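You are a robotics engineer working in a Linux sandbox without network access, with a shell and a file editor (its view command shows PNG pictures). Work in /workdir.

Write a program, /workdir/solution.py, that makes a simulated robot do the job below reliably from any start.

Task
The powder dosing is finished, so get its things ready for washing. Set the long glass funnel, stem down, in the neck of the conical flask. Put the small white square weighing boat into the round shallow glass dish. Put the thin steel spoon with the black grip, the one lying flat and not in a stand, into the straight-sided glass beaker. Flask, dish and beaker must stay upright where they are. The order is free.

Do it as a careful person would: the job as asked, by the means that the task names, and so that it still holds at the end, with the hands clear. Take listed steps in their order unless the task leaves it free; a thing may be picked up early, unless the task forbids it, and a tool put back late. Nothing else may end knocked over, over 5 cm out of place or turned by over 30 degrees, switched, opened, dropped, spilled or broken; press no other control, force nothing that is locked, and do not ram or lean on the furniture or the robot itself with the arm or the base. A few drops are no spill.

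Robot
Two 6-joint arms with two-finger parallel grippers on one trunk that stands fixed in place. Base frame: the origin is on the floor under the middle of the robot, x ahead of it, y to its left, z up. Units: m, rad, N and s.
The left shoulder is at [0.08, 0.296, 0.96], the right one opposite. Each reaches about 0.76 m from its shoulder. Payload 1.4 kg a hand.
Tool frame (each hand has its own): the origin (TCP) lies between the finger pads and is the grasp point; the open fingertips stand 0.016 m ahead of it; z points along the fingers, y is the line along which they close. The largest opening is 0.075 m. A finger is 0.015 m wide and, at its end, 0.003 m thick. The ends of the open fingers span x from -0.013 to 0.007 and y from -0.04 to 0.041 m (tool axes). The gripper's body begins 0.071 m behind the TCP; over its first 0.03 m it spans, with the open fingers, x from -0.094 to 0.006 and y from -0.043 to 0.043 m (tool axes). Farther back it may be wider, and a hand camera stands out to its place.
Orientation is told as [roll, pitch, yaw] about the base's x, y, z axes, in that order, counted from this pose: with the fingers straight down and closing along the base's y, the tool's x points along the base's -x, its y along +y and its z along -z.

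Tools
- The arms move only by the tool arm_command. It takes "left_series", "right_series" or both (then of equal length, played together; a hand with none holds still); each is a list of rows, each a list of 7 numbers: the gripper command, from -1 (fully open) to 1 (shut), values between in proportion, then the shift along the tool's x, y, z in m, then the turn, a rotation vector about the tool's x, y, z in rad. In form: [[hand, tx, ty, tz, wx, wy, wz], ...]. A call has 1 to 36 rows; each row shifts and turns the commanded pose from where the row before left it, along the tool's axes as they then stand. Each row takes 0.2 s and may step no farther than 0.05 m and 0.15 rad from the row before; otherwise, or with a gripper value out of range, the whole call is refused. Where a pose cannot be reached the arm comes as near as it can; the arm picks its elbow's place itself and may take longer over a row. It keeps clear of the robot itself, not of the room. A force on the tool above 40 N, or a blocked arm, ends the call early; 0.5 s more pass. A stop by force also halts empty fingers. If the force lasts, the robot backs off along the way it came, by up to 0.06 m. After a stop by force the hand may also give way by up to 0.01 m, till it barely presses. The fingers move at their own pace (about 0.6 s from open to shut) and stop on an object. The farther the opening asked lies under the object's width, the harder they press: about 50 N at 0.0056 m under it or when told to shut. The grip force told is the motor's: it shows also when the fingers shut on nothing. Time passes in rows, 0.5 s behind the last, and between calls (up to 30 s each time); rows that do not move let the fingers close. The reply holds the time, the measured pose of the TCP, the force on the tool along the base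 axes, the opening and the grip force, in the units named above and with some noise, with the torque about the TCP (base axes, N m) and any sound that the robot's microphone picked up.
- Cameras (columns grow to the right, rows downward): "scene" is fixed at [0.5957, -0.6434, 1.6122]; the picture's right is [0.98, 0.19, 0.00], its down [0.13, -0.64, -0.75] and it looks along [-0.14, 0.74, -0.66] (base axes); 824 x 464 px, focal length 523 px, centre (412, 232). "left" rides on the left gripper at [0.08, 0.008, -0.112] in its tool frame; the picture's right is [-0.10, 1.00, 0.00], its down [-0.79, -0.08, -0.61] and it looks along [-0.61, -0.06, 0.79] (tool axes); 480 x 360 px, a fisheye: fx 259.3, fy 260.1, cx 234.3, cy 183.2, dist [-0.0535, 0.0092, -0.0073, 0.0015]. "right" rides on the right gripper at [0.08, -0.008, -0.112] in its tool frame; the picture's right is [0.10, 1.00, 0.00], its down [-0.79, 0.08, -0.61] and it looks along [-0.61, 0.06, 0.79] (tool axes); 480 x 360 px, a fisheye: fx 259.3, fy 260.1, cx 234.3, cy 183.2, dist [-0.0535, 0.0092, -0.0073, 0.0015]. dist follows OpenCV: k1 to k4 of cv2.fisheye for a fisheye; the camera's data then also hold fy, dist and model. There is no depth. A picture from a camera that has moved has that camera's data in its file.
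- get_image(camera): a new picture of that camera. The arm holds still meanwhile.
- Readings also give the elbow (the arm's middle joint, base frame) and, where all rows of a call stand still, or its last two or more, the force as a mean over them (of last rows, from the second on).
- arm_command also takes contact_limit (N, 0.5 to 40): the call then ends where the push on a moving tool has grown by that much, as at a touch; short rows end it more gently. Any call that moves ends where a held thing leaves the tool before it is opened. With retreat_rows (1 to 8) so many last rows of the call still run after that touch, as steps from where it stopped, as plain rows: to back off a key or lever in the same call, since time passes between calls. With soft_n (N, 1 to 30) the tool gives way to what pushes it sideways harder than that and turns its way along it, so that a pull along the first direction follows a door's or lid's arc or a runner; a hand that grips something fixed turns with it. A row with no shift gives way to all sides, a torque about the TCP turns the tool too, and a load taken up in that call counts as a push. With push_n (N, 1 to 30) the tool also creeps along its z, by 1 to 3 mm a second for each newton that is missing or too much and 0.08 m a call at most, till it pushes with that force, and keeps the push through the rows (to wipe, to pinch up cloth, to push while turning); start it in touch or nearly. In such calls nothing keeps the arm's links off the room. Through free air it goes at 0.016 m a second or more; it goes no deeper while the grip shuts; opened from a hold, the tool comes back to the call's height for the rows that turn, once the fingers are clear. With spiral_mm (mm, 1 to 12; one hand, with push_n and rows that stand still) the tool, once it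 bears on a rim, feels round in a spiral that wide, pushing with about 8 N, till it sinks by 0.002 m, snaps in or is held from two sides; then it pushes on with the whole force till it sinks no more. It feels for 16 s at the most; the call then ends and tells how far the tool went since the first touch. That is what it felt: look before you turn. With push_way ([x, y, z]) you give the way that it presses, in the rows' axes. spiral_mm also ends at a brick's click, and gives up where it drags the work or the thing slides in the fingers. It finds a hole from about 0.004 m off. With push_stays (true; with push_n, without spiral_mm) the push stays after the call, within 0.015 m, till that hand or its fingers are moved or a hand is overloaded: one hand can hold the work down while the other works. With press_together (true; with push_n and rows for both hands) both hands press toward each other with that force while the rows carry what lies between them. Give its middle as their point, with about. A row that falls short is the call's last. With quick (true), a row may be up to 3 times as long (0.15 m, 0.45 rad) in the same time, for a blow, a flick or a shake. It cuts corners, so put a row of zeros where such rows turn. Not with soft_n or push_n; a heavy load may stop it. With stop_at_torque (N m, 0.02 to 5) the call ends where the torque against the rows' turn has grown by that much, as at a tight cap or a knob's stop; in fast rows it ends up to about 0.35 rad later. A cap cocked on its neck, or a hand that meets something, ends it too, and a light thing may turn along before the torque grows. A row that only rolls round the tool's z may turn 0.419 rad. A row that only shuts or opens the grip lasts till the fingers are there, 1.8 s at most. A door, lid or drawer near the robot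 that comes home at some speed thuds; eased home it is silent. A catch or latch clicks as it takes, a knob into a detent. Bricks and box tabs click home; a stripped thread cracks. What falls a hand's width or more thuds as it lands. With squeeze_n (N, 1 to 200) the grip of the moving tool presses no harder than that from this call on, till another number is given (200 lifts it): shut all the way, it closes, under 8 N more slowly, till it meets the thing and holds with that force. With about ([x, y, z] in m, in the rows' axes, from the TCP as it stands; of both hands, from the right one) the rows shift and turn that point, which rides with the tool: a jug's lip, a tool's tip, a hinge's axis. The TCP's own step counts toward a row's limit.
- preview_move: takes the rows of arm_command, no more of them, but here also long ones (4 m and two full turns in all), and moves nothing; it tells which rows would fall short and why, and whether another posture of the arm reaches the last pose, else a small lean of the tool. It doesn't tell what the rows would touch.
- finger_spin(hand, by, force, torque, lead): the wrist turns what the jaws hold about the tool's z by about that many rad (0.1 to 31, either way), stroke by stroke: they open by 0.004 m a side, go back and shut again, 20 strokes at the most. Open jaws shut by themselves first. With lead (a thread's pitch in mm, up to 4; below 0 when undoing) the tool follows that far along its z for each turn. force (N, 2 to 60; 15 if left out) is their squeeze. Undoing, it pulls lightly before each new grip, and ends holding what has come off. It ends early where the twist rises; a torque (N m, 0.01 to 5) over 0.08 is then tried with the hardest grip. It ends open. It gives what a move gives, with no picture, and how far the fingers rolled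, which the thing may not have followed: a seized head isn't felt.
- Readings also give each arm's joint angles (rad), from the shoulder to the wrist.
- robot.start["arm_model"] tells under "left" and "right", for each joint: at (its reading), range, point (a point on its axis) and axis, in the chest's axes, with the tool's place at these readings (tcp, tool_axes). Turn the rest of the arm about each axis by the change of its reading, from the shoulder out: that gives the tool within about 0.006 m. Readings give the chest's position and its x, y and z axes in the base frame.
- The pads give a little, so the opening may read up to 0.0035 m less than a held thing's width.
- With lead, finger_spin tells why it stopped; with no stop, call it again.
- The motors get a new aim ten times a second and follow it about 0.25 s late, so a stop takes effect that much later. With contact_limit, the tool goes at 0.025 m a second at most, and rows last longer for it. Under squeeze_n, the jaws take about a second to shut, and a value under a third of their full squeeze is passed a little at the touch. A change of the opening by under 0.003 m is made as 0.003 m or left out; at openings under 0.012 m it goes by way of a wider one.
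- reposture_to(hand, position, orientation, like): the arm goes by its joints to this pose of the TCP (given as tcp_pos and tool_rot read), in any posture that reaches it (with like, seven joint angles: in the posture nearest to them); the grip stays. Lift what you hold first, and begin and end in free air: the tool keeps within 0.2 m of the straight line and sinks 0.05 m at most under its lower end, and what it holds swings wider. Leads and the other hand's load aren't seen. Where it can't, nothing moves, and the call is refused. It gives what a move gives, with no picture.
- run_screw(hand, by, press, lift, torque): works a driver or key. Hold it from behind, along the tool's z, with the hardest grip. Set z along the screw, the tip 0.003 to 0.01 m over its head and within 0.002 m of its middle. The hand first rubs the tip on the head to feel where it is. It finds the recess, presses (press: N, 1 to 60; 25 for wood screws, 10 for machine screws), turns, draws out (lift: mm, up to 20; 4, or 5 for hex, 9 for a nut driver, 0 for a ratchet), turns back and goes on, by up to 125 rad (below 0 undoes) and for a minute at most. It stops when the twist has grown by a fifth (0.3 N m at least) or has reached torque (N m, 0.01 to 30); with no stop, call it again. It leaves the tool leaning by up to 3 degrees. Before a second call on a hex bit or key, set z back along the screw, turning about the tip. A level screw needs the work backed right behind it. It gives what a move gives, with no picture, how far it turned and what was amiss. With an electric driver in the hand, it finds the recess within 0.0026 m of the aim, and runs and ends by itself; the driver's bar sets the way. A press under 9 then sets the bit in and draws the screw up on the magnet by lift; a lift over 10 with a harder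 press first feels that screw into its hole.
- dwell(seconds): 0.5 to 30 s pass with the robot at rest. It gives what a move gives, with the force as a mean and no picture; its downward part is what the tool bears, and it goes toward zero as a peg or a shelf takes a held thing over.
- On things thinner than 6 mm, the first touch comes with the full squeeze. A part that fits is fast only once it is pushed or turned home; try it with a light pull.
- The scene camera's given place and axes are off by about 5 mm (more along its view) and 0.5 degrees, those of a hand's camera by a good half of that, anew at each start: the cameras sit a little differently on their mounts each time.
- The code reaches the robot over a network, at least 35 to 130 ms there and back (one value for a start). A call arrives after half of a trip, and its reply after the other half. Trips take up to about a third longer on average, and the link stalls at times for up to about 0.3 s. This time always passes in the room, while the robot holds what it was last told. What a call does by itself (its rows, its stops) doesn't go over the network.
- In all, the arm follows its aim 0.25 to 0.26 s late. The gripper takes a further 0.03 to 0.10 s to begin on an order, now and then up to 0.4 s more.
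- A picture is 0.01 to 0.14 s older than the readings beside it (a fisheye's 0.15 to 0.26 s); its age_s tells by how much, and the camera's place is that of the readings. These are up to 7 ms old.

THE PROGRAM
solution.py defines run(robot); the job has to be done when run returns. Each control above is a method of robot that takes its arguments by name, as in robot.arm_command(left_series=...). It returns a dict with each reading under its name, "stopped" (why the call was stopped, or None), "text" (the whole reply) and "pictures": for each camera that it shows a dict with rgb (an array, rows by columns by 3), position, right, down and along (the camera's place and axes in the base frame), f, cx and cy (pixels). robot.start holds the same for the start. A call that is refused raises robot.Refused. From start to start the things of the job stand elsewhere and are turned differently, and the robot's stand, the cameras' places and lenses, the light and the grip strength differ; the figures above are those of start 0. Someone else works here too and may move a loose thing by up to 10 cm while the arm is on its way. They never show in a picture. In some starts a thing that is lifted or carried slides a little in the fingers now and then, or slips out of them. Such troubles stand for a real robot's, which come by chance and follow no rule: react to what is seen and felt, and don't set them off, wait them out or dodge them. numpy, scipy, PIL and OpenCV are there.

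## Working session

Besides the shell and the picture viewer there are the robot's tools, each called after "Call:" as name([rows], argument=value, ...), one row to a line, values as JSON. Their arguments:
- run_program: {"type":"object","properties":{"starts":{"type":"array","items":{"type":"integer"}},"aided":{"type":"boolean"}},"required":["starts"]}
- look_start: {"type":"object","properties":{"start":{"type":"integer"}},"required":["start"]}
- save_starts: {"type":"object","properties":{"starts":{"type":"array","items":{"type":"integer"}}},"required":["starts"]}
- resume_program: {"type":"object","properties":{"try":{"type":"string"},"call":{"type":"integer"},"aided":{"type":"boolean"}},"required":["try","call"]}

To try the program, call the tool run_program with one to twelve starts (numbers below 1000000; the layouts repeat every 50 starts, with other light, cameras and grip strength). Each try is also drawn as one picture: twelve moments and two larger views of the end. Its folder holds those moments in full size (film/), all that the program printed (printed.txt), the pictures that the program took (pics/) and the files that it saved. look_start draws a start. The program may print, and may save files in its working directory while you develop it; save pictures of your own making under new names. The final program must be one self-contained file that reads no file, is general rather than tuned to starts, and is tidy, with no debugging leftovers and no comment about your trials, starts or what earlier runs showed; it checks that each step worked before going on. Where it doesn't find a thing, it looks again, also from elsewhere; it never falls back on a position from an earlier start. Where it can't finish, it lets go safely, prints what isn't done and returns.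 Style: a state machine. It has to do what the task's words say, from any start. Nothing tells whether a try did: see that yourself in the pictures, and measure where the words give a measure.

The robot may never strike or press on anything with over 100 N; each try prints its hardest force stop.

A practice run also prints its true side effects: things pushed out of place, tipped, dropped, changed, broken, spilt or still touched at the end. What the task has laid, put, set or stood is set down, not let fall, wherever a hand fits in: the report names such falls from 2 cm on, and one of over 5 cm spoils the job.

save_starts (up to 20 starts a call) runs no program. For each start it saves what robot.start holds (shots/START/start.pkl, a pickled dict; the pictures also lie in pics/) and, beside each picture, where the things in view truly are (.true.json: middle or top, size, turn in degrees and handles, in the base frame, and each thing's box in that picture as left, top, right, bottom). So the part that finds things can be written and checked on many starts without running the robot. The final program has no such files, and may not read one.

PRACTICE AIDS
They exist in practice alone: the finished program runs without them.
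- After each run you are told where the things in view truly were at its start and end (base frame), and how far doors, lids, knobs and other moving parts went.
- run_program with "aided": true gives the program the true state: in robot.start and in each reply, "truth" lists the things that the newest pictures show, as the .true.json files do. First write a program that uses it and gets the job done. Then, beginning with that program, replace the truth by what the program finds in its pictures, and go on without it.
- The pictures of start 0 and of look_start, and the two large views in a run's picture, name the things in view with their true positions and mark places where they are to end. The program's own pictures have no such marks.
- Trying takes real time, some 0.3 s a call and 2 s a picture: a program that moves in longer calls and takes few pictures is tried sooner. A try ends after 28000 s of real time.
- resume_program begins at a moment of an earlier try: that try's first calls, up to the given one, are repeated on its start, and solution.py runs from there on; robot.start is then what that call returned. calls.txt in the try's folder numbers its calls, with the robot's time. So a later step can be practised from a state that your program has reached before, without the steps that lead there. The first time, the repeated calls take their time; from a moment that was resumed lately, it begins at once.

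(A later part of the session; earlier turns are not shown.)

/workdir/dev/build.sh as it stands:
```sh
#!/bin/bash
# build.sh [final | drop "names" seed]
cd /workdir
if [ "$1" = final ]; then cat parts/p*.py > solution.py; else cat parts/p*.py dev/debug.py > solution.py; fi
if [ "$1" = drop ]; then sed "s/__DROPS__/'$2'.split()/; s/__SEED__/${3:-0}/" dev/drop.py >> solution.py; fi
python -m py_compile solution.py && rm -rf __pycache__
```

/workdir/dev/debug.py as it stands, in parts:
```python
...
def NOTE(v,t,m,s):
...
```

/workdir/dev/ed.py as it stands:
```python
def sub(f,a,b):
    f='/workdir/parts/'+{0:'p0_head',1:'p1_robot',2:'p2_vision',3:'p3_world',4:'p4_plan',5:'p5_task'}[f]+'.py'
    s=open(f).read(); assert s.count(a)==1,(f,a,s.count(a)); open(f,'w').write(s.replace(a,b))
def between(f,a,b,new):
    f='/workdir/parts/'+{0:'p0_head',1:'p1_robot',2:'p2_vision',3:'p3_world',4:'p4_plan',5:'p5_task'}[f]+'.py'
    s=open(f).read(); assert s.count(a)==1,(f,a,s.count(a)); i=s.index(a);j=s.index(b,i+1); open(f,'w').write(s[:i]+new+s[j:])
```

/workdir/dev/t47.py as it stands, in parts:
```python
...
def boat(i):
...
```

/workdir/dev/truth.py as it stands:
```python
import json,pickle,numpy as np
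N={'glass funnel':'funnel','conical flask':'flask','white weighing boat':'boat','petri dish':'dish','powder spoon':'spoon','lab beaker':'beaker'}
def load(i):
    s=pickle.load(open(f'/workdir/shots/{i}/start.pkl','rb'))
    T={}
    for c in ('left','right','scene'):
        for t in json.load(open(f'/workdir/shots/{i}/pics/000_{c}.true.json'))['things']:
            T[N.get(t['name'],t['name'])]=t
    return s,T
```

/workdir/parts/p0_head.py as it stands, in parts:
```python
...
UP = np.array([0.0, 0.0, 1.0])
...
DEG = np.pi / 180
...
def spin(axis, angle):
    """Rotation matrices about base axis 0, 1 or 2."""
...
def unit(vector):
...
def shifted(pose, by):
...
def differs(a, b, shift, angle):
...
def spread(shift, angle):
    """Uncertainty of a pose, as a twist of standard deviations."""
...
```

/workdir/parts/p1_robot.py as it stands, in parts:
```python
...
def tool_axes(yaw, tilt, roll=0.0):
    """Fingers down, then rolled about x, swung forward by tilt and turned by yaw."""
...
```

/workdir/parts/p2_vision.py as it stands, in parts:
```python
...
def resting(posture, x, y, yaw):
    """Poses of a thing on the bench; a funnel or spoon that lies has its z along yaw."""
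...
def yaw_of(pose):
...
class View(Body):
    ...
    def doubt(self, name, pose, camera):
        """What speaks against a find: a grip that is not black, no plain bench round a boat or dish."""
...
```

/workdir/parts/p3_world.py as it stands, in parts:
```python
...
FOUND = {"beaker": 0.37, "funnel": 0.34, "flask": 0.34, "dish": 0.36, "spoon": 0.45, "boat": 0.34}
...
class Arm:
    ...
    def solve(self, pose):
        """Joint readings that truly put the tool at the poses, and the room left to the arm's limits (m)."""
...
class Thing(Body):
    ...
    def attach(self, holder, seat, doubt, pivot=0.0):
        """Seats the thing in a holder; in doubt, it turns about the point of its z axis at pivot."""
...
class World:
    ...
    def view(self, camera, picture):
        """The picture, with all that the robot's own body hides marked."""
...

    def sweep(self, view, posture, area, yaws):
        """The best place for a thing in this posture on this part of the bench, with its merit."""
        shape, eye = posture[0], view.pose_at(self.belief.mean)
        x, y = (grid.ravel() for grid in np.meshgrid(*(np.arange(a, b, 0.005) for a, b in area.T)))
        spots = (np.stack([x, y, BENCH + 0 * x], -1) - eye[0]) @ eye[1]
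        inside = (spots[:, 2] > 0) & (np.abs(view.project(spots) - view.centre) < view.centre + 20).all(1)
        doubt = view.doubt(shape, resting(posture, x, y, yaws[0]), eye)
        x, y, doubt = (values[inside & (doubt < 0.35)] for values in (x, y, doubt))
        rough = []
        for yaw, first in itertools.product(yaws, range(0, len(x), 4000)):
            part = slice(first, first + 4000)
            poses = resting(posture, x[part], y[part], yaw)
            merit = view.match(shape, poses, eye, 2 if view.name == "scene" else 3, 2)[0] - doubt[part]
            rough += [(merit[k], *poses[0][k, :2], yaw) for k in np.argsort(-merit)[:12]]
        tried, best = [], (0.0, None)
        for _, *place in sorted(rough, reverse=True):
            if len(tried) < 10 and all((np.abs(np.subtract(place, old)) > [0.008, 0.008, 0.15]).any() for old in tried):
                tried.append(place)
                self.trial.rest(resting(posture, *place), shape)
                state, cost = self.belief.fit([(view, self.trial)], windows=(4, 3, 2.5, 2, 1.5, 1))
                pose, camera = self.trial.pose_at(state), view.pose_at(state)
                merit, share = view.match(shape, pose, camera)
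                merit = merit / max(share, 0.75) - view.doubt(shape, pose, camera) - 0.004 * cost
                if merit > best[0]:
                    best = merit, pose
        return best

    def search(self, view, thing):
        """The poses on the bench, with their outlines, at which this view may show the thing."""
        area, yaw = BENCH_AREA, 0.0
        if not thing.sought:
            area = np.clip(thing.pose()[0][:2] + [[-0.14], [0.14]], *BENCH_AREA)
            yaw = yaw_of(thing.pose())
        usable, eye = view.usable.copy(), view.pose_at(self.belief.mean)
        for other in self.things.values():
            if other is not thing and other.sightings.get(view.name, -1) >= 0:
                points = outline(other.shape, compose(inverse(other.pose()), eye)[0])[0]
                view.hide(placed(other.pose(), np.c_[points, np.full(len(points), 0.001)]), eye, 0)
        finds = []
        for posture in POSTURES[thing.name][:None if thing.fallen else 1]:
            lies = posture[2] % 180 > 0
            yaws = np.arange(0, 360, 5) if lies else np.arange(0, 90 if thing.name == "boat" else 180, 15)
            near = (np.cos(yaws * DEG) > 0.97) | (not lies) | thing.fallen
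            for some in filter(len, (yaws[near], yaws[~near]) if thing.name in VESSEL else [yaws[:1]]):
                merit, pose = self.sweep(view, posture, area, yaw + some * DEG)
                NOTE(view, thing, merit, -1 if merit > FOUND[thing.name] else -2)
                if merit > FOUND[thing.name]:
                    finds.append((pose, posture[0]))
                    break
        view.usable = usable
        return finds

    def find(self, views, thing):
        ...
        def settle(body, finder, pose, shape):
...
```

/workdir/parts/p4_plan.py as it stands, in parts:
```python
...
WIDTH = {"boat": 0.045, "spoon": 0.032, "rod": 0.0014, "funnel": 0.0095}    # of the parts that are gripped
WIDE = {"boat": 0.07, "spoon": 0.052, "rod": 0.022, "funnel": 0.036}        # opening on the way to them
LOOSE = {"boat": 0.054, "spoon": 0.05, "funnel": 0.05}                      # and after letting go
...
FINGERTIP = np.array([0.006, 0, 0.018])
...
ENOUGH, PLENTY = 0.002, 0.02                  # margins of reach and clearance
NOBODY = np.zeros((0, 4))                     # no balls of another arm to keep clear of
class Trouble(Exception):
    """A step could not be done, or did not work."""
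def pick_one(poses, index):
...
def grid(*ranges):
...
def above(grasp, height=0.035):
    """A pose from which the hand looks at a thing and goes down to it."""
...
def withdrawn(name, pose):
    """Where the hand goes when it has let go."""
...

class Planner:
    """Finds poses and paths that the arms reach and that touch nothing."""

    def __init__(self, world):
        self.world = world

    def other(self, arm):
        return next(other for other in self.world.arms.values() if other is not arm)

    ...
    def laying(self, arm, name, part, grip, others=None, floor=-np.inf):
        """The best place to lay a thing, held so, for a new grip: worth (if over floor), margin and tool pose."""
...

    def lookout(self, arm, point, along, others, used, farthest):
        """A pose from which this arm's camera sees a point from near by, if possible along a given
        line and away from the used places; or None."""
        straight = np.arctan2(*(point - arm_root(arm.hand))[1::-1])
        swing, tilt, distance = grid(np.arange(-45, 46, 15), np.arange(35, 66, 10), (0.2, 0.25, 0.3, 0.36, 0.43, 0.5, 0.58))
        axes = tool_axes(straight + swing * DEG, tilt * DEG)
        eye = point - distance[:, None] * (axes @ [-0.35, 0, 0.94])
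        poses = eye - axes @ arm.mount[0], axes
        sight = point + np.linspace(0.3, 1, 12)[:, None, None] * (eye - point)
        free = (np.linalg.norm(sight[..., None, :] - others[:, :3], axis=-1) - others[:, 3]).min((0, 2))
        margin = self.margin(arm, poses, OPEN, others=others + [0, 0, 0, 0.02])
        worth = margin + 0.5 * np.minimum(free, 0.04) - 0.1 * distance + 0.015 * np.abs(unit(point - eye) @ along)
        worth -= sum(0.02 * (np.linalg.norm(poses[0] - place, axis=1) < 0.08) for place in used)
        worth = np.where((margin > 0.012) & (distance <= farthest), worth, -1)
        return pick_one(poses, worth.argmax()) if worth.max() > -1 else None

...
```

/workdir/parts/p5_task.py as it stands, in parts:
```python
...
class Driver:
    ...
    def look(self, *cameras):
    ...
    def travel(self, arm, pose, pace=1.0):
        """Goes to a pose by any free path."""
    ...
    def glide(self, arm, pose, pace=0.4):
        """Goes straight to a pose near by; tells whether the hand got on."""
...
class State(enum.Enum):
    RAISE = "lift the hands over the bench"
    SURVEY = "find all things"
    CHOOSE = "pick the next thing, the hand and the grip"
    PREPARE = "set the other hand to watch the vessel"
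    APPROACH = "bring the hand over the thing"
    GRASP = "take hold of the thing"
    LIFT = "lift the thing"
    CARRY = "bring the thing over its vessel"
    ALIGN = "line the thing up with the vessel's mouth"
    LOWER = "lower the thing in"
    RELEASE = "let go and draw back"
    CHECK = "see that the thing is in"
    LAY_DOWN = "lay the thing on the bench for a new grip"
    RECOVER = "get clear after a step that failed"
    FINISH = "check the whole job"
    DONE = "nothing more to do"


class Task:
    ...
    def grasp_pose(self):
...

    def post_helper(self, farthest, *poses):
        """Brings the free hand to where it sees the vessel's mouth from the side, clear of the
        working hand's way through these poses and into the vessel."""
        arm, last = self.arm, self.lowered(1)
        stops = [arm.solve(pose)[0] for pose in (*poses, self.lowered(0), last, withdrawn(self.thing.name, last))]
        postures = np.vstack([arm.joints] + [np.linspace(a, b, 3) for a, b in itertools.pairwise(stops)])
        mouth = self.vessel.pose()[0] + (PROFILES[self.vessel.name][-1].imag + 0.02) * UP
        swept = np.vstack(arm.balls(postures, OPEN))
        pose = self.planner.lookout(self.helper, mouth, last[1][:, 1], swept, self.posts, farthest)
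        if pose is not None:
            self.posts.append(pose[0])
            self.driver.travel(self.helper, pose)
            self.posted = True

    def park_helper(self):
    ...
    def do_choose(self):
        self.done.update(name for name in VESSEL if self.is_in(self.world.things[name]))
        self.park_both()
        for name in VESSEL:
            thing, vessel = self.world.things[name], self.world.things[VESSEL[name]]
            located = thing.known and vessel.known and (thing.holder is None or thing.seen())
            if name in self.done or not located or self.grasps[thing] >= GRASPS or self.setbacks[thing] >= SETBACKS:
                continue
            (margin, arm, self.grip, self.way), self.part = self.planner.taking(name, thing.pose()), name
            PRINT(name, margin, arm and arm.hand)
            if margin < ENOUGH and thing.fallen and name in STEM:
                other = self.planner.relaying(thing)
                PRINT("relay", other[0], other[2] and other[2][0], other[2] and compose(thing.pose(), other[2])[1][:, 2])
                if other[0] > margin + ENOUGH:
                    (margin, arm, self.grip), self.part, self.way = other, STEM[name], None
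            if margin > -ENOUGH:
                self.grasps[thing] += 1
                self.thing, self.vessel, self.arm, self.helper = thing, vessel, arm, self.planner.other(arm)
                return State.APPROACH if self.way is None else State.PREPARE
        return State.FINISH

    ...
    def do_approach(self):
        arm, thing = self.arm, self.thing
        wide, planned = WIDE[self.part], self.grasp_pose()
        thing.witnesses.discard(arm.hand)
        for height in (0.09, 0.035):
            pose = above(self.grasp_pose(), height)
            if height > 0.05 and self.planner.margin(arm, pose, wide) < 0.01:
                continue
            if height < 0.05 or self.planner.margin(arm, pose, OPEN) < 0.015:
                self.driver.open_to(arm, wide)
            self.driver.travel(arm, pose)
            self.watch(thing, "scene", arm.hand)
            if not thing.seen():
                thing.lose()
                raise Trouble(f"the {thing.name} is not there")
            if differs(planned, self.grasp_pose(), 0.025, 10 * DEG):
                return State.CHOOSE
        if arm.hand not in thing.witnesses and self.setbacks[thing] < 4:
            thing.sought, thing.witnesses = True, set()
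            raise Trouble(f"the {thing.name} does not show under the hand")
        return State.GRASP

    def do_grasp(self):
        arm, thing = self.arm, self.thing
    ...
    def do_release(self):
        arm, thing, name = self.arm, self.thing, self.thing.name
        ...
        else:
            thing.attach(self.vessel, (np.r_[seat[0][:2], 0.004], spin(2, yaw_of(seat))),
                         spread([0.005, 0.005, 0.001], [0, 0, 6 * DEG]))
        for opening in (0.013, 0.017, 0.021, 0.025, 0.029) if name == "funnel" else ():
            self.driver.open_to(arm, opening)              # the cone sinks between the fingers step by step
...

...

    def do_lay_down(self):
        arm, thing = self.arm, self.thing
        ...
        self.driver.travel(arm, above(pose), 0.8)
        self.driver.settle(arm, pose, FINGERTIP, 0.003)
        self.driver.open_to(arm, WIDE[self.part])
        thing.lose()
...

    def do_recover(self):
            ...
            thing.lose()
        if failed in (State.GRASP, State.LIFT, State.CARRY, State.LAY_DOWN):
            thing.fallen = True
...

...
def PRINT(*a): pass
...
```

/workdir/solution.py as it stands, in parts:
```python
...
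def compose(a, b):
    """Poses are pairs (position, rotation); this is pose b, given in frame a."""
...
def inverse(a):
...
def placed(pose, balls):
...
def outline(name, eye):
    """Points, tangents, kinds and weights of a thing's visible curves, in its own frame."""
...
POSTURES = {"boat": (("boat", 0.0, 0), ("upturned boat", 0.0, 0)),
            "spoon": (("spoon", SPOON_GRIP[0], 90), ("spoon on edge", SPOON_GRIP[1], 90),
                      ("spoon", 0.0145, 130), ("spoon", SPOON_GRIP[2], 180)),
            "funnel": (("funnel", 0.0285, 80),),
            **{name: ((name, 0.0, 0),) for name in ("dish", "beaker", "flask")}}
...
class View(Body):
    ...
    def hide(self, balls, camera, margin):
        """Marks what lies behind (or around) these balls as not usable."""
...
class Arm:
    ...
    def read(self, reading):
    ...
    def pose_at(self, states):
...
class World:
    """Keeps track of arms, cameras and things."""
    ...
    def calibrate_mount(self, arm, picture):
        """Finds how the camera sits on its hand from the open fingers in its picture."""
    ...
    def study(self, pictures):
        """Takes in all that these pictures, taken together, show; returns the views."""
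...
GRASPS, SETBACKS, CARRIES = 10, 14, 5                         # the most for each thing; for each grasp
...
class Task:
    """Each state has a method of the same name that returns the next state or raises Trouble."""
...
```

```bash
cd /workdir/dev; cat > e_.py <<'EOF'
from ed import *
sub(3,'''    def sweep(self, view, posture, area, yaws):
        """The best place for a thing in this posture on this part of the bench, with its merit."""''','''    def sweep(self, view, posture, area, yaws, bare=True):
        """The best place for a thing in this posture on this part of the bench, bare or not, with its merit."""''')
sub(3,"doubt = view.doubt(shape, resting(posture, x, y, yaws[0]), eye)","doubt = bare * view.doubt(shape, resting(posture, x, y, yaws[0]), eye)")
sub(3,"merit / max(share, 0.75) - view.doubt(shape, pose, camera) - 0.004 * cost","merit / max(share, 0.75) - bare * view.doubt(shape, pose, camera) - 0.004 * cost")
sub(3,'''                    break
        view.usable = usable
''','''                    break
        if thing.name == "boat" and thing.fallen and self.things["dish"].known:
            area = self.things["dish"].pose()[0][:2] + [[-0.03], [0.031]]
            merit, pose = self.sweep(view, ("boat", 0.004, 0), area, np.arange(0, 90, 15) * DEG, False)
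            NOTE(view, thing, merit, -1 if merit > FOUND[thing.name] else -2)
            finds += [(shifted(pose, -0.004 * UP), "boat")] if merit > FOUND["boat"] else []
        view.usable = usable
''')
EOF
python e_.py; ./build.sh; cat debug.py | head -120
```

```text
# ================= development only =================
import pickle,time
np.set_printoptions(precision=4,suppress=True,linewidth=200)
_TN={'glass funnel':'funnel','conical flask':'flask','white weighing boat':'boat','petri dish':'dish','powder spoon':'spoon','lab beaker':'beaker'}
_D=dict(log=[],replies=[],notes=[],n=0,truth={},ims=[],state='',last={})
def PRINT(*a):
    if a[0]=='   short' and _D['log']: _D['log'][-1]+=' '.join(map(str,a))[2:];return
    if _D['log']: open('log.txt','a').write(_D['log'][-1]+'\n')
    _D['log'].append(' '.join(str(np.round(x,4)) if isinstance(x,float) else str(x).replace('\n','') for x in a))
def NOTE(v,t,m,s):
    if t is not _D['W'].trial: _D['notes'].append((v.name,t.name[:3],f'{m:.2f}'.replace('0.','.')+('' if s>.9 else 'gain' if s<-4.5 else 'RECAL' if s<-3.5 else 'TAKEN' if s<-2.5 else '?' if s<-1.5 else 'F' if s<0 else f'({s:.1f})'.replace('0.','.'))))
_wi=World.__init__
def _w(s,r): _D['W']=s;_wi(s,r)
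World.__init__=_w
def STEP_NOTE(task,state): _D['state']=state.name;PRINT('==',state.name,'call',len(_D['replies']))
def _true_pose(name,t):
    c=np.array(t['centre'])
    if name in('funnel','spoon'):
        R=spin(2,np.radians(t['yaw']+180))@spin(1,np.radians(t['tilt']));return c+R[:,2]*(FUNNEL_STEM-.118 if name=='funnel' else SPOON_LENGTH-.062),R
    return c-UP*t['size'][2]/2,spin(2,np.radians(t['yaw']))
def SHOW(W,views,pairs):
    for view in views: _show(W,view,pairs)
    _D['notes'].clear();_D['truth']={}
def _show(W,view,pairs):
    for v,t in pairs:
        if v.name==view.name and isinstance(t.holder,Arm) and t.name!='boat': view=v
    x=W.belief.mean;im=cv2.cvtColor((255*(view.gray/255)**.8).astype('u1'),cv2.COLOR_GRAY2BGR)
    im[...,0]=np.where(view.usable>0,im[...,0],np.minimum(im[...,0].astype(int)+50,255));im=cv2.resize(im,None,fx=2,fy=2,interpolation=cv2.INTER_CUBIC)
    for t in W.things.values():
        if not t.known: continue
        px,an,la,w,_=view.trace(t.shape,compose(inverse(view.pose_at(x)),t.pose()))
        for p,ww in zip(px,w):
            if ww>0 and abs(p).max()<3000: cv2.circle(im,(int((p[0]+.5)*8-2),int((p[1]+.5)*8-2)),6,(0,0,255) if t.sightings.get(view.name,-1)>=0 else (0,200,200),-1,cv2.LINE_AA,2)
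    cv2.putText(im,f"{_D['n']} {_D['state']} {view.name}",(8,30),0,1,(0,160,0),2)
    cv2.imwrite(f"v{_D['n']:03d}.jpg",im,[1,80])
    e=[];T=_D['truth'];_D['last'].update(T);L=_D['last']
    for n,t in W.things.items():
        if n in VESSEL and n in T and t.known and isinstance(t.holder,Arm) and VESSEL[n] in L:
            tp=_true_pose(n,T[n]);tv=_true_pose(VESSEL[n],L[VESSEL[n]])[0];p=t.pose();v=W.things[VESSEL[n]].pose()[0]
            z=p[1][:,2];tl=np.radians(T[n]['tilt']);z=unit(z*[1,1,0])*np.sin(tl)+UP*np.cos(tl)
            true=np.array(T[n]['centre'])-z*{'funnel':.118,'spoon':.062,'boat':.005}[n]-tv;bel=p[0]-LOW_END[n]*p[1][:,2]-v
            e.append(f"{n[:3]} tip{(true*1000).round(0)} err{((bel-true)*1000).round(0)} tilt {np.degrees(np.arccos(min(1,p[1][2,2]))):.0f}/{T[n]['tilt']}")
    N={}
    for c,n,m in _D['notes']:
        if c==view.name and m not in N.setdefault(n,[]): N[n].append(m)
    PRINT(f"v{_D['n']}",view.name,*(n+' '+','.join(m) for n,m in N.items()),'|',*e);_D['n']+=1
class _Spy:
    def __init__(s,r): s.r,s.start,s.Refused=r,r.start,r.Refused
    def get_image(s,**k):
        x=s.r.get_image(**k);_D['truth'].update({_TN.get(t['name']):t for t in x.get('truth',[])})
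        _D['replies'].append(('get_image',k,{a:({c:{f:(cv2.imencode('.png',v)[1] if f=='rgb' else v) for f,v in p.items()} for c,p in b.items()} if a=='pictures' else b) for a,b in x.items()}));return x
    def reposture_to(s,**k):
        x=s.r.reposture_to(**k);_D['replies'].append(('arm_command',{k['hand']+'_series':[]},x));PRINT('REPOSTURE',x[k['hand']+'_joint angles']);return x
    def arm_command(s,**k):
        x=s.r.arm_command(**k);_D['replies'].append(('arm_command',k,x));h='left' if 'left_series' in k else 'right';rows=np.array(k[h+'_series'])
        extra=[l for l in x['text'].split('\n') if not l.startswith(('t:','left_','right_','chest','left joints','right joints'))]
        PRINT('  ',h[0],len(rows),'d%.1f'%(1000*np.linalg.norm(rows[:,1:4].sum(0))),'t',x['t'],'o',x[h+'_opening'],x[h+'_finger_force'],'z',x[h+'_tcp_pos'][2],*extra);return x
_settle,_glide=Driver.settle,Driver.glide
def _s(self,arm,pose,point=np.zeros(3),*a,**k):
    _settle(self,arm,pose,point,*a,**k);PRINT('   settled',(1000*self.miss(arm,pose,point)).round(1))
def _g(self,arm,pose,*a,**k):
    r=_glide(self,arm,pose,*a,**k);_D['log'][-1]+=' miss '+str((twist_between(pose,arm.pose())*spread(1000,1/DEG)).round(1));return r
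Driver.settle,Driver.glide=_s,_g
_run=run
def run(robot):
    t0=time.process_time()
    try: _run(_Spy(robot))
    finally:
        import resource;PRINT('cpu',round(time.process_time()-t0),'MB',resource.getrusage(0).ru_maxrss//1024)
        open('log.txt','w').write('\n'.join(_D['log'])+'\n');pickle.dump((dict(robot.start),_D['replies']),open('log.pkl','wb'))
```

```bash
cd /workdir/dev; cat > e_.py <<'EOF'
from ed import *
sub(3,'''("boat", 0.004, 0), area''','''POSTURES["boat"][0], area''')
sub(3,'''[(shifted(pose, -0.004 * UP), "boat")]''','''[(pose, "boat")]''')
EOF
python e_.py; ./build.sh; (python t47.py 018_start13 45 30; python t47.py 018_start7 60;  python t47.py 007_start0 45 ) > /tmp/a.txt 2>&1 & (python t47.py 007_start5 45; python t47.py 017_start5 98) > /tmp/b.txt 2>&1; wait; cut -c1-200 /tmp/a.txt /tmp/b.txt
```

```text
v19 scene bea .51 fla .57 dis .46(.4) spo .54 boa .26?,.16?,.18?,.42(.4) |
v20 right bea .47 fun .51 fla .44 dis .20,.00? spo .47 boa .13?,.32?,.35F,.35 |
v21 left fun .42(.6) fla .18(.7),.22(.7) dis .62 boa .29?,.27?,.48F,.65TAKEN,.56 |
018_start13 40 CHECK bo {'l': 0.34, 's': 0.2, 'r': 0.13} [ 5. -2.  7.] [ 1. -1.  9.] tilt 3 0
v22 scene bea .49 fun .43 fla .55 dis .51 spo .52 boa .48 |
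018_start13 43 PREPARE up {'s': 0.26} [ 5. -1.  6.] [ 1. -1.  9.] tilt 4 0

018_start13 45 PREPARE up {} [ 5. -1.  6.] [ 1. -1.  9.] tilt 4 0
018_start13 done 22
018_start7 59 CHECK bo {'l': 0.36, 's': 0.3, 'r': 0.04} [-6.  3. 11.] [-9.  1.  9.] tilt 2 0
018_start7 done 30
007_start0 31 CHECK up {'s': 0.24, 'l': 0.32, 'r': -0.06} [-4.  7.  8.] [-6. 11. 12.] tilt 5 9
007_start0 37 APPROACH up {} [-4.  7.  8.] [-6. 11. 12.] tilt 5 9
007_start0 39 GRASP up {} [-4.  7.  8.] [-6. 11. 12.] tilt 5 9
007_start0 41 GRASP up {} [-4.  7.  8.] [-6. 11. 12.] tilt 5 9
007_start0 done 20
007_start5 done 20
017_start5 91 CHECK up {'l': 0.38, 's': 0.29, 'r': -0.14} [ 2. -2. -1.] [-1.  0.  9.] tilt 9 180
017_start5 94 PREPARE up {'s': 0.3} [ 2. -1. -1.] [-1.  0.  9.] tilt 10 180
017_start5 96 PREPARE up {} [ 2. -1. -1.] [-1.  0.  9.] tilt 10 180
017_start5 done 54
```

```bash
cd /workdir/dev; cat > t48.py <<'EOF'
"""in-dish boat merit with an empty dish: t48.py GLOB"""
import sys,os,re,glob,pickle,cv2,numpy as np,time
os.makedirs('/tmp/ol/x',exist_ok=True);os.chdir('/tmp/ol/x')
G={};exec(compile(open('/workdir/solution.py').read(),'sol','exec'),G);globals().update({k:v for k,v in G.items() if not k.startswith('__')})
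G['SHOW']=lambda *a:None
for d in sorted(glob.glob(f'/workdir/runs/{sys.argv[1]}')):
    start,rep=pickle.load(open(d+'/log.pkl','rb'))
    class R: pass
    R.start=start;W=World(R)
    W.study({'scene':start['pictures']['scene']})
    for a in W.arms.values(): W.calibrate_mount(a,start['pictures'][a.hand])
    pics={}
    for k,a,x in rep:
        if k=='arm_command':
            if pics: break
            for arm in W.arms.values(): arm.read(x)
        elif k=='get_image':
            if a['camera'] in pics: break
            p=x['pictures'][a['camera']];p['rgb']=cv2.imdecode(p['rgb'],1);pics[a['camera']]=p
    views=W.study(pics);dish=W.things['dish'];out=[]
    W.trial.name='boat'
    for view in views:
        eye=view.pose_at(W.belief.mean)
        points=outline('dish',compose(inverse(dish.pose()),eye)[0])[0]
        view.hide(placed(dish.pose(),np.c_[points,np.full(len(points),.001)]),eye,0)
        out.append((view.name[0],round(float(W.sweep(view,POSTURES['boat'][0],dish.pose()[0][:2]+[[-.03],[.031]],np.arange(0,90,15)*DEG,False)[0]),2)))
    print(os.path.basename(d),out,flush=True)
EOF
python t48.py '017_*' > /tmp/a.txt 2>&1 & python t48.py '01[89]_*' > /tmp/b.txt 2>&1; wait; cat /tmp/a.txt /tmp/b.txt; grep -n "==" ../runs/007_start5/log.txt | head -30
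```

```text
017_start11 [('s', 0.14), ('l', 0.21), ('r', 0.17)]
017_start15 [('s', 0.13), ('l', 0.19), ('r', 0.24)]
017_start20 [('s', 0.13), ('l', 0.18), ('r', 0.13)]
017_start24 [('s', 0.07), ('l', 0.22), ('r', 0.19)]
017_start28 [('s', 0.09), ('l', 0.25), ('r', 0.19)]
017_start33 [('s', 0.11), ('l', 0.12), ('r', 0.24)]
017_start36 [('s', 0.08), ('l', 0.13), ('r', 0.22)]
017_start5 [('s', 0.13), ('l', 0.16), ('r', 0.2)]
018_start13 [('s', 0.09), ('l', 0.1), ('r', 0.2)]
018_start17 [('s', 0.08), ('l', 0.17), ('r', 0.2)]
018_start28 [('s', 0.07), ('l', 0.25), ('r', 0.2)]
018_start38 [('s', 0.09), ('l', 0.11), ('r', 0.34)]
018_start7 [('s', 0.14), ('l', 0.16), ('r', 0.18)]
018_start74 [('s', 0.15), ('l', 0.2), ('r', 0.2)]
019_start1 [('s', 0.08), ('l', 0.12), ('r', 0.17)]
019_start12 [('s', 0.07), ('l', 0.12), ('r', 0.19)]
019_start16 [('s', 0.09), ('l', 0.41), ('r', 0.27)]
019_start22 [('s', 0.12), ('l', 0.11), ('r', 0.15)]
019_start27 [('s', 0.09), ('l', 0.2), ('r', 0.23)]
019_start30 [('s', 0.13), ('l', 0.17), ('r', 0.26)]
019_start35 [('s', 0.16), ('l', 0.17), ('r', 0.13)]
019_start6 [('s', 0.13), ('l', 0.16), ('r', 0.13)]
1:== RAISE call 0
7:== SURVEY call 4
11:== CHOOSE call 7
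13:== APPROACH call 7
21:== GRASP call 14
31:== LIFT call 22
33:== CARRY call 23
37:== RECOVER call 24
41:== SURVEY call 27
72:== CHOOSE call 57
74:== APPROACH call 57
79:== GRASP call 61
87:== LIFT call 67
89:== CARRY call 68
93:== ALIGN call 70
97:== LOWER call 73
106:== RELEASE call 80
109:== CHECK call 82
114:== CHOOSE call 85
116:== APPROACH call 85
124:== GRASP call 92
134:== LIFT call 100
136:== CARRY call 101
140:== ALIGN call 103
150:== LOWER call 111
161:== RELEASE call 120
169:== CHECK call 127
174:== CHOOSE call 130
175:== FINISH call 130
```

```bash
cd /workdir/dev; cat > e_.py <<'EOF'
from ed import *
sub(4,'''WIDE = {"boat": 0.07, "spoon": 0.052, "rod": 0.022, "funnel": 0.036}        # opening on the way to them''',
'''WIDE = {"boat": 0.07, "spoon": 0.052, "rod": 0.022, "funnel": 0.036, None: 0.0}     # opening on the way to them''')
sub(4,'''class Planner:''','''def nudge(boat, dish, axes):
    """Tool poses from which and to which shut fingers push a boat that leans on the dish's rim."""
    way = (boat.pose()[0] - dish.pose()[0]) * [1, 1, 0]
    tips = dish.pose()[0] + 0.019 * UP + np.outer([np.linalg.norm(way) + 0.044, 0.03], unit(way))
    return [(tip - axes @ FINGERTIP, axes) for tip in tips]


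class Planner:''')
sub(4,'''    def lookout(self''','''    def nudging(self, boat, dish):
        """The best hand and pose for pushing the boat off the dish's rim: margin, arm, grip."""
        yaw, tilt = grid(np.arange(-60, 61, 10), np.arange(20, 51, 5))
        start, end = nudge(boat, dish, tool_axes(yaw * DEG, tilt * DEG))
        ways = []
        for arm in self.world.arms.values():
            margins = np.min([self.margin(arm, poses, 0.0, None, ("boat", "dish"), NOBODY)
                              for poses in (above(start), start, end)], 0)
            k = np.argmax(margins - 1e-4 * np.abs(tilt - 30) - 0.002 * np.abs(arm.solve(start)[0][:, 5]))
            ways.append((margins[k], arm, compose(inverse(boat.pose()), pick_one(start, k))))
        return max(ways, key=lambda way: way[0])

    def lookout(self''')
sub(5,'''    LAY_DOWN = "lay''','''    NUDGE = "push the boat off the rim into the dish"
    LAY_DOWN = "lay''')
sub(5,'''            if margin > -ENOUGH:
                self.grasps[thing] += 1''','''            if name == "boat" and not differs(thing.pose(), vessel.pose(), 0.04, np.pi):
                (margin, arm, self.grip), self.part, self.way = self.planner.nudging(thing, vessel), None, None
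            if margin > -ENOUGH:
                self.grasps[thing] += 1''')
sub(5,'''        return State.GRASP

''','''        return State.GRASP if self.part else State.NUDGE

''')
sub(5,'''            thing.attach(self.vessel, (np.r_[seat[0][:2], 0.004], spin(2, yaw_of(seat))),
                         spread([0.005, 0.005, 0.001], [0, 0, 6 * DEG]))
''','''            self.bed_boat(seat[0], yaw_of(seat))
''')
sub(5,'''    def post_helper(self''','''    def bed_boat(self, place, yaw):
        """Takes the boat to lie flat at this place in the dish."""
        self.thing.attach(self.vessel, (np.r_[place[:2], 0.004], spin(2, yaw)),
                          spread([0.005, 0.005, 0.001], [0, 0, 8 * DEG]))

    def post_helper(self''')
between(5,'''    def do_lay_down(self):''','''        self.driver.settle(arm, pose, FINGERTIP, 0.003)''','''    def do_nudge(self):
        arm = self.arm
        start, end = nudge(self.thing, self.vessel, self.grasp_pose()[1])
        self.driver.settle(arm, start, FINGERTIP)
        self.driver.glide(arm, end, 0.15)
        seat = compose(inverse(self.vessel.pose()), self.thing.pose())
        self.bed_boat(0.008 * unit(seat[0]), yaw_of(seat))
        self.driver.glide(arm, withdrawn("boat", arm.pose()))
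        return State.CHECK

    def do_lay_down(self):
        arm, thing = self.arm, self.thing
        self.park_helper()
        self.driver.look("scene", self.helper.hand)
        for swing in np.array([0, 20, -20, 40, -40, 60, -60]) * DEG:      # the bench turns a drooping thing back
            grip = compose(inverse(thing.seat()), (np.zeros(3), spin(1, swing)))
            _, margin, pose = self.planner.laying(arm, thing.name, self.part, grip)
            PRINT(swing, margin, pose[0], pose[1][:, 2])
            if margin > -ENOUGH - 0.002 * self.failures.count(State.LAY_DOWN):
                break
        else:
            raise Trouble(f"no free place for the {thing.name}")
        self.driver.travel(arm, above(pose, 0.035 + 0.12 * abs(np.sin(swing))), 0.8)
''')
sub(5,"if failed in (State.GRASP, State.LIFT, State.CARRY, State.LAY_DOWN):","if failed in (State.GRASP, State.LIFT, State.CARRY, State.NUDGE, State.LAY_DOWN):")
EOF
python e_.py; ./build.sh; cat drop.py; cat smoke.py | head -80
```

```text
# ---- practice only: lets things fall during their first carry, to exercise the recovery
DROPS=set(__DROPS__)
_ac=_Spy.arm_command
_sn=STEP_NOTE
def STEP_NOTE(task,state): _D['task']=task;_sn(task,state)
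def _dropping(s,**k):
    t=_D.get('task');h='left' if 'left_series' in k else 'right';rows=k[h+'_series']
    if _D['state']=='CARRY' and t.thing.name in DROPS and t.arm.hand==h and len(rows)>6:
        DROPS.discard(t.thing.name);rng=np.random.default_rng(int(abs(s.start['pictures']['scene']['position'][0])*1e5)+len(DROPS)+__SEED__)
        n=int(rng.integers(1,max(2,int(len(rows)*(.3 if t.thing.name=='boat' else .5)))));o=1-2*(WIDTH[t.thing.name]+.012)/OPEN
        rows=rows[:n]+[[o]+r[1:] for r in rows[n:n+2]]+[[o]+[0.]*6]*2+[[1.]+[0.]*6]*8
        PRINT('DROP',t.thing.name,n)
        x=_ac(s,**{h+'_series':rows});x['stopped']='dropped on purpose';return x
    return _ac(s,**k)
_Spy.arm_command=_dropping
"""kinematic dry run of solution.py with perfect perception: smoke.py START..."""
import sys,os,numpy as np,time
from truth import load
import lib
os.makedirs('/tmp/smoke',exist_ok=True)
for i in map(int,sys.argv[1:]):
    G={};exec(compile(open('/workdir/solution.py').read(),'sol','exec'),G);g=type('g',(),G);start,T=load(i);os.chdir('/tmp/smoke')
    class R:
        class Refused(Exception): pass
        def __init__(s):
            s.start=start;s.q={h:G['Arm'].joints_in(type('a',(),{'hand':h}),start) for h in('left','right')};s.o={h:.075 for h in s.q};s.t=0;s.low=9
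        def reply(s):
            r={'stopped':None,'t':round(s.t,1),'text':''}
            for h,q in s.q.items():
                k=-G['SIDE'][h];r.update({h+'_joint angles':[k*q[0],q[1],0,q[2],q[3],k*q[4]+np.pi/2,k*q[5]],h+'_opening':s.o[h],h+'_finger_force':0,h+'_tcp_pos':G['links'](h,q)[3][0].round(4)})
            return r
        def arm_command(s,**k):
            h='left' if 'left_series' in k else 'right';p=G['links'](h,s.q[h])[3];rows=k[h+'_series'];assert 1<=len(rows)<=36
            for r in rows:
                assert np.linalg.norm(r[1:4])<=.05 and np.linalg.norm(r[4:])<=.15 and abs(r[0])<=1
                p=G['compose'](p,(np.array(r[1:4]),G['turn'](r[4:])));s.t+=.2;s.low=min(s.low,G['joints_for'](h,p)[0][2])
            s.q[h]=G['joints_for'](h,p)[0];s.o[h]=G['WIDTH'][K[0].part] if r[0]==1 else (1-r[0])*.0375
            return s.reply()
        def get_image(s,camera): return {**s.reply(),'pictures':start['pictures']}
    K=[];ti=G['Task'].__init__;G['Task'].__init__=lambda s,r:(ti(s,r),K.append(s))[0]
    real=G['World'].study;first=[1]
    def study(W,pics):
        if first: first.clear();real(W,pics);W.belief.mean[:]=0;[t.rest(lib.true_pose(n,T[n]),n) for n,t in W.things.items()]
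        for t in W.things.values():
            if not t.known: t.rest(t.bed,t.name)
            t.sightings={c:.3 for c in pics};t.witnesses|=set(pics);t.sought=False
        return [type('v',(),{'gray':0,'usable':0})]*len(pics)
    G['World'].study=study;G['World'].calibrate_mount=lambda *a:0;r=R();t0=time.time();G['run'](r);print(i,'t',round(r.t),'elbow',round(r.low,2),'real',round(time.time()-t0));os.chdir('/workdir/dev')
```

```bash
cd /workdir/dev; cat > rim.py <<'EOF'
# ---- practice only: sets the boat down on the dish's rim the first time; does nothing else
_lowered=Task.lowered;_choose=Task.do_choose
def _l(self,depth):
    p=_lowered(self,depth)
    if self.thing.name=='boat' and self.grasps[self.thing]==1:
        rng=np.random.default_rng(int(abs(self.robot.start['pictures']['scene']['position'][0])*1e5));a=rng.uniform(0,7);d=rng.uniform(.022,.05)
        return shifted(p,np.array([d*np.cos(a),d*np.sin(a),.011]))
    return p
def _c(self):
    for n in('spoon','funnel'): self.grasps[self.world.things[n]]=GRASPS
    return _choose(self)
Task.lowered,Task.do_choose=_l,_c
EOF
./build.sh; python smoke.py 3 8; cat rim.py >> ../solution.py; python smoke.py 4
```

```text
Could not line the thing up with the vessel's mouth: the funnel does not come to rest over the flask
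Could not line the thing up with the vessel's mouth: the funnel does not come to rest over the flask
Could not line the thing up with the vessel's mouth: the funnel does not come to rest over the flask
Could not line the thing up with the vessel's mouth: the funnel does not come to rest over the flask
The boat is in the dish.
The spoon is in the beaker.
The funnel is in the flask.
3 t 223 elbow 0.78 real 8
Could not line the thing up with the vessel's mouth: the funnel does not come to rest over the flask
The boat is in the dish.
The spoon is in the beaker.
The funnel is in the flask.
8 t 144 elbow 0.74 real 7
Could not see that the thing is in: the boat does not show in the dish
The boat is in the dish.
NOT DONE: the spoon has not been seen in the beaker.
NOT DONE: the funnel has not been seen in the flask.
4 t 57 elbow 0.91 real 4
```

Call:
run_program(starts=[2,9,14,21,25,32], aided=true)

```text
start 2: the program ran to its end; ended at 65 s after 46 calls; force stops 0; side effects: none; picture: runs/020_start2/film.png
truly, at the start (base frame, m): glass funnel middle [0.495, 0.05, 0.934], turned 180.0 degrees; conical flask middle [0.692, 0.004, 0.982], turned 153.0 degrees; white weighing boat middle [0.46, 0.15, 0.915], turned 159.0 degrees; petri dish middle [0.538, 0.296, 0.917], turned -113.0 degrees; powder spoon middle [0.46, -0.15, 0.924], turned -179.0 degrees; lab beaker middle [0.587, -0.273, 0.957], turned 167.0 degrees; balance power key middle [0.677, 0.295, 0.959], slid to -0.0 (shut 0.0, open 0.002); balance front door middle [0.642, 0.47, 1.099], slid to 0.0 (shut 0.0, open 0.16)
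truly, at the end (base frame, m): glass funnel middle [0.495, 0.056, 0.934], turned 124.0 degrees; conical flask middle [0.692, 0.004, 0.982], turned 153.0 degrees; white weighing boat middle [0.556, 0.286, 0.925], turned 179.0 degrees; petri dish middle [0.538, 0.296, 0.917], turned -113.0 degrees; powder spoon middle [0.46, -0.15, 0.924], turned -179.0 degrees; lab beaker middle [0.587, -0.273, 0.957], turned 167.0 degrees; balance front door middle [0.642, 0.47, 1.099], slid to 0.0 (shut 0.0, open 0.16); acrylic cabinet door middle [0.708, -0.332, 1.163], turned to 0.0 degrees (shut 0.0, open 100.0)
truly, parts that move: balance power key slides from 0 (shut) to 2 (open) mm: -0 at the start, -0 to -0 on the way, -0 at the end; balance front door slides from 0 (shut) to 160 (open) mm: 0 at the start, 0 to 0 on the way, 0 at the end; acrylic cabinet door turns from 0 (shut) to 100 (open) degrees: 0 at the start, 0 to 0 on the way, 0 at the end; weighing pan slides from 0 (shut) to 3 (open) mm: 0 at the start, 0 to 0 on the way, 0 at the end; balance tare key slides from 0 (shut) to 2 (open) mm: -0 at the start, -0 to -0 on the way, -0 at the end; balance calibrate key slides from 0 (shut) to 2 (open) mm: -0 at the start, -0 to -0 on the way, -0 at the end; balance far door slides from 0 (shut) to 160 (open) mm: 0 at the start, 0 to 0 on the way, 0 at the end
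Could not see that the thing is in: the boat does not show in the dish
The boat is in the dish.
NOT DONE: the spoon has not been seen in the beaker.
NOT DONE: the funnel has not been seen in the flask.

start 9: the program ran to its end; ended at 347 s after 235 calls; force stops 0; side effects: none; picture: runs/020_start9/film.png
truly, at the start (base frame, m): glass funnel middle [0.495, -0.05, 0.934], turned 180.0 degrees; conical flask middle [0.519, -0.162, 0.982], turned -112.0 degrees; white weighing boat middle [0.531, 0.244, 0.915], turned 82.0 degrees; petri dish middle [0.456, 0.059, 0.917], turned -176.0 degrees; powder spoon middle [0.46, -0.25, 0.924], turned -179.0 degrees; lab beaker middle [0.497, -0.342, 0.957], turned 35.0 degrees; balance front door middle [0.642, 0.37, 1.099], slid to 0.0 (shut 0.0, open 0.16); balance power key middle [0.677, 0.195, 0.959], slid to -0.0 (shut 0.0, open 0.002); analytical balance cord middle [0.578, 0.602, 0.919]; balance tare key middle [0.717, 0.195, 0.959], slid to -0.0 (shut 0.0, open 0.002); analytical balance middle [0.737, 0.342, 1.072], turned -90.0 degrees; glass vial middle [0.737, 0.378, 1.034], turned -90.0 degrees; weighing pan middle [0.737, 0.379, 0.998], slid to 0.0 (shut 0.0, open 0.003)
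truly, at the end (base frame, m): glass funnel middle [0.495, -0.05, 0.934], turned 180.0 degrees; conical flask middle [0.519, -0.162, 0.982], turned -112.0 degrees; white weighing boat middle [0.408, 0.088, 0.923], turned 55.0 degrees; petri dish middle [0.456, 0.059, 0.917], turned -176.0 degrees; powder spoon middle [0.46, -0.25, 0.924], turned -179.0 degrees; lab beaker middle [0.497, -0.342, 0.957], turned 35.0 degrees; balance front door middle [0.642, 0.37, 1.099], slid to 0.0 (shut 0.0, open 0.16); balance power key middle [0.677, 0.195, 0.959], slid to -0.0 (shut 0.0, open 0.002); acrylic cabinet door middle [0.708, -0.432, 1.163], turned to 0.0 degrees (shut 0.0, open 100.0)
truly, parts that move: balance front door slides from 0 (shut) to 160 (open) mm: 0 at the start, 0 to 0 on the way, 0 at the end; balance power key slides from 0 (shut) to 2 (open) mm: -0 at the start, -0 to -0 on the way, -0 at the end; balance tare key slides from 0 (shut) to 2 (open) mm: -0 at the start, -0 to -0 on the way, -0 at the end; weighing pan slides from 0 (shut) to 3 (open) mm: 0 at the start, 0 to 0 on the way, 0 at the end; acrylic cabinet door turns from 0 (shut) to 100 (open) degrees: 0 at the start, 0 to 0 on the way, 0 at the end; balance calibrate key slides from 0 (shut) to 2 (open) mm: -0 at the start, -0 to -0 on the way, -0 at the end; balance print key slides from 0 (shut) to 2 (open) mm: -0 at the start, -0 to -0 on the way, -0 at the end; balance far door slides from 0 (shut) to 160 (open) mm: 0 at the start, 0 to 0 on the way, 0 at the end
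Could not see that the thing is in: the boat does not show in the dish
Could not take hold of the thing: the boat is not between the fingers
Could not take hold of the thing: the boat is not between the fingers
Could not take hold of the thing: the boat is not between the fingers
Could not take hold of the thing: the boat is not between the fingers
Could not take hold of the thing: the boat is not between the fingers
Could not take hold of the thing: the boat is not between the fingers
Could not take hold of the thing: the boat is not between the fingers
Could not take hold of the thing: the boat is not between the fingers
Could not take hold of the thing: the boat is not between the fingers
NOT DONE: the boat has not been seen in the dish.
NOT DONE: the spoon has not been seen in the beaker.
NOT DONE: the funnel has not been seen in the flask.

start 14: the program ran to its end; ended at 113 s after 78 calls; force stops 0; side effects: none; picture: runs/020_start14/film.png
truly, at the start (base frame, m): glass funnel middle [0.495, 0.1, 0.934], turned 180.0 degrees; conical flask middle [0.711, -0.023, 0.982], turned -151.0 degrees; white weighing boat middle [0.399, 0.257, 0.915], turned 3.0 degrees; petri dish middle [0.549, 0.299, 0.917], turned -13.0 degrees; powder spoon middle [0.46, -0.1, 0.924], turned -179.0 degrees; lab beaker middle [0.589, -0.252, 0.957], turned 156.0 degrees; balance power key middle [0.677, 0.345, 0.959], slid to -0.0 (shut 0.0, open 0.002); balance front door middle [0.642, 0.52, 1.099], slid to 0.0 (shut 0.0, open 0.16); balance tare key middle [0.717, 0.345, 0.959], slid to -0.0 (shut 0.0, open 0.002)
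truly, at the end (base frame, m): glass funnel middle [0.495, 0.106, 0.934], turned 124.0 degrees; conical flask middle [0.711, -0.023, 0.982], turned -151.0 degrees; white weighing boat middle [0.545, 0.296, 0.919], turned -2.0 degrees; petri dish middle [0.549, 0.299, 0.917], turned -13.0 degrees; powder spoon middle [0.46, -0.1, 0.924], turned -179.0 degrees; lab beaker middle [0.589, -0.252, 0.957], turned 156.0 degrees; balance front door middle [0.642, 0.52, 1.099], slid to 0.0 (shut 0.0, open 0.16); acrylic cabinet door middle [0.708, -0.282, 1.163], turned to 0.0 degrees (shut 0.0, open 100.0)
truly, parts that move: balance power key slides from 0 (shut) to 2 (open) mm: -0 at the start, -0 to -0 on the way, -0 at the end; balance front door slides from 0 (shut) to 160 (open) mm: 0 at the start, 0 to 0 on the way, 0 at the end; balance tare key slides from 0 (shut) to 2 (open) mm: -0 at the start, -0 to -0 on the way, -0 at the end; acrylic cabinet door turns from 0 (shut) to 100 (open) degrees: 0 at the start, 0 to 0 on the way, 0 at the end; weighing pan slides from 0 (shut) to 3 (open) mm: 0 at the start, 0 to 0 on the way, 0 at the end; balance far door slides from 0 (shut) to 160 (open) mm: 0 at the start, 0 to 0 on the way, 0 at the end; balance calibrate key slides from 0 (shut) to 2 (open) mm: -0 at the start, -0 to -0 on the way, -0 at the end
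Could not see that the thing is in: the boat does not show in the dish
The boat is in the dish.
NOT DONE: the spoon has not been seen in the beaker.
NOT DONE: the funnel has not been seen in the flask.

start 21: the program ran to its end; ended at 96 s after 67 calls; force stops 0; side effects: none; picture: runs/020_start21/film.png
truly, at the start (base frame, m): glass funnel middle [0.545, 0.0, 0.934], turned 180.0 degrees; conical flask middle [0.646, -0.113, 0.982], turned -15.0 degrees; white weighing boat middle [0.498, 0.102, 0.915], turned -134.0 degrees; petri dish middle [0.552, 0.262, 0.917], turned 115.0 degrees; powder spoon middle [0.51, -0.2, 0.924], turned -179.0 degrees; lab beaker middle [0.678, -0.284, 0.957], turned -155.0 degrees; balance power key middle [0.727, 0.245, 0.959], slid to -0.0 (shut 0.0, open 0.002)
truly, at the end (base frame, m): glass funnel middle [0.545, 0.006, 0.934], turned 124.0 degrees; conical flask middle [0.646, -0.113, 0.982], turned -15.0 degrees; white weighing boat middle [0.581, 0.217, 0.925], turned -94.0 degrees; petri dish middle [0.552, 0.262, 0.917], turned 114.0 degrees; powder spoon middle [0.51, -0.2, 0.924], turned -179.0 degrees; lab beaker middle [0.678, -0.284, 0.957], turned -155.0 degrees; balance front door middle [0.692, 0.42, 1.099], slid to 0.0 (shut 0.0, open 0.16)
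truly, parts that move: balance power key slides from 0 (shut) to 2 (open) mm: -0 at the start, -0 to -0 on the way, -0 at the end; balance front door slides from 0 (shut) to 160 (open) mm: 0 at the start, 0 to 0 on the way, 0 at the end; balance tare key slides from 0 (shut) to 2 (open) mm: -0 at the start, -0 to -0 on the way, -0 at the end; balance calibrate key slides from 0 (shut) to 2 (open) mm: -0 at the start, -0 to -0 on the way, -0 at the end; balance print key slides from 0 (shut) to 2 (open) mm: -0 at the start, -0 to -0 on the way, -0 at the end; weighing pan slides from 0 (shut) to 3 (open) mm: 0 at the start, 0 to 0 on the way, 0 at the end; balance far door slides from 0 (shut) to 160 (open) mm: 0 at the start, 0 to 0 on the way, 0 at the end
Could not see that the thing is in: the boat does not show in the dish
Could not bring the hand over the thing: the boat is not there
NOT DONE: the boat has not been seen in the dish.
NOT DONE: the spoon has not been seen in the beaker.
NOT DONE: the funnel has not been seen in the flask.

start 25: the program ran to its end; ended at 154 s after 103 calls; force stops 0; side effects: none; picture: runs/020_start25/film.png
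truly, at the start (base frame, m): glass funnel middle [0.545, 0.1, 0.934], turned 180.0 degrees; conical flask middle [0.695, -0.013, 0.982], turned 89.0 degrees; white weighing boat middle [0.569, 0.343, 0.915], turned -175.0 degrees; petri dish middle [0.49, 0.232, 0.917], turned -100.0 degrees; powder spoon middle [0.51, -0.1, 0.924], turned -179.0 degrees; lab beaker middle [0.522, -0.197, 0.957], turned 101.0 degrees; balance power key middle [0.727, 0.345, 0.959], slid to -0.0 (shut 0.0, open 0.002)
truly, at the end (base frame, m): glass funnel middle [0.545, 0.1, 0.934], turned 180.0 degrees; conical flask middle [0.695, -0.013, 0.982], turned 89.0 degrees; white weighing boat middle [0.488, 0.232, 0.919], turned -99.0 degrees; petri dish middle [0.49, 0.232, 0.917], turned -100.0 degrees; powder spoon middle [0.51, -0.1, 0.924], turned -179.0 degrees; lab beaker middle [0.522, -0.197, 0.957], turned 101.0 degrees
truly, parts that move: balance power key slides from 0 (shut) to 2 (open) mm: -0 at the start, -0 to -0 on the way, -0 at the end; balance front door slides from 0 (shut) to 160 (open) mm: 0 at the start, 0 to 0 on the way, 0 at the end; weighing pan slides from 0 (shut) to 3 (open) mm: 0 at the start, 0 to 0 on the way, 0 at the end; balance far door slides from 0 (shut) to 160 (open) mm: 0 at the start, 0 to 0 on the way, 0 at the end; balance tare key slides from 0 (shut) to 2 (open) mm: -0 at the start, -0 to -0 on the way, -0 at the end
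Could not see that the thing is in: the boat does not show in the dish
Could not take hold of the thing: the fingers did not close on the boat as planned
Could not bring the hand over the thing: the boat is not there
The boat is in the dish.
NOT DONE: the spoon has not been seen in the beaker.
NOT DONE: the funnel has not been seen in the flask.

start 32: the program ran to its end; ended at 80 s after 60 calls; force stops 0; side effects: none; picture: runs/020_start32/film.png
truly, at the start (base frame, m): glass funnel middle [0.495, 0.1, 0.934], turned 180.0 degrees; conical flask middle [0.703, 0.047, 0.982], turned 78.0 degrees; white weighing boat middle [0.565, 0.339, 0.915], turned -141.0 degrees; petri dish middle [0.594, 0.223, 0.917], turned -155.0 degrees; powder spoon middle [0.46, -0.1, 0.924], turned -179.0 degrees; lab beaker middle [0.526, -0.194, 0.957], turned 49.0 degrees; balance power key middle [0.677, 0.345, 0.959], slid to -0.0 (shut 0.0, open 0.002); balance front door middle [0.642, 0.52, 1.099], slid to 0.0 (shut 0.0, open 0.16); balance tare key middle [0.717, 0.345, 0.959], slid to -0.0 (shut 0.0, open 0.002)
truly, at the end (base frame, m): glass funnel middle [0.495, 0.1, 0.934], turned 180.0 degrees; conical flask middle [0.703, 0.047, 0.982], turned 78.0 degrees; white weighing boat middle [0.596, 0.223, 0.919], turned 171.0 degrees; petri dish middle [0.594, 0.223, 0.917], turned -155.0 degrees; powder spoon middle [0.46, -0.1, 0.924], turned -179.0 degrees; lab beaker middle [0.526, -0.194, 0.957], turned 49.0 degrees; acrylic cabinet door middle [0.708, -0.282, 1.163], turned to 0.0 degrees (shut 0.0, open 100.0); balance front door middle [0.642, 0.52, 1.099], slid to 0.0 (shut 0.0, open 0.16); balance power key middle [0.677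, 0.345, 0.959], slid to -0.0 (shut 0.0, open 0.002)
truly, parts that move: balance power key slides from 0 (shut) to 2 (open) mm: -0 at the start, -0 to -0 on the way, -0 at the end; balance front door slides from 0 (shut) to 160 (open) mm: 0 at the start, 0 to 0 on the way, 0 at the end; balance tare key slides from 0 (shut) to 2 (open) mm: -0 at the start, -0 to -0 on the way, -0 at the end; acrylic cabinet door turns from 0 (shut) to 100 (open) degrees: 0 at the start, 0 to 0 on the way, 0 at the end; balance calibrate key slides from 0 (shut) to 2 (open) mm: -0 at the start, -0 to -0 on the way, -0 at the end; balance print key slides from 0 (shut) to 2 (open) mm: -0 at the start, -0 to -0 on the way, -0 at the end; weighing pan slides from 0 (shut) to 3 (open) mm: 0 at the start, 0 to 0 on the way, 0 at the end; balance far door slides from 0 (shut) to 160 (open) mm: 0 at the start, 0 to 0 on the way, 0 at the end
Could not take hold of the thing: the boat is not between the fingers
The boat is in the dish.
NOT DONE: the spoon has not been seen in the beaker.
NOT DONE: the funnel has not been seen in the flask.
```

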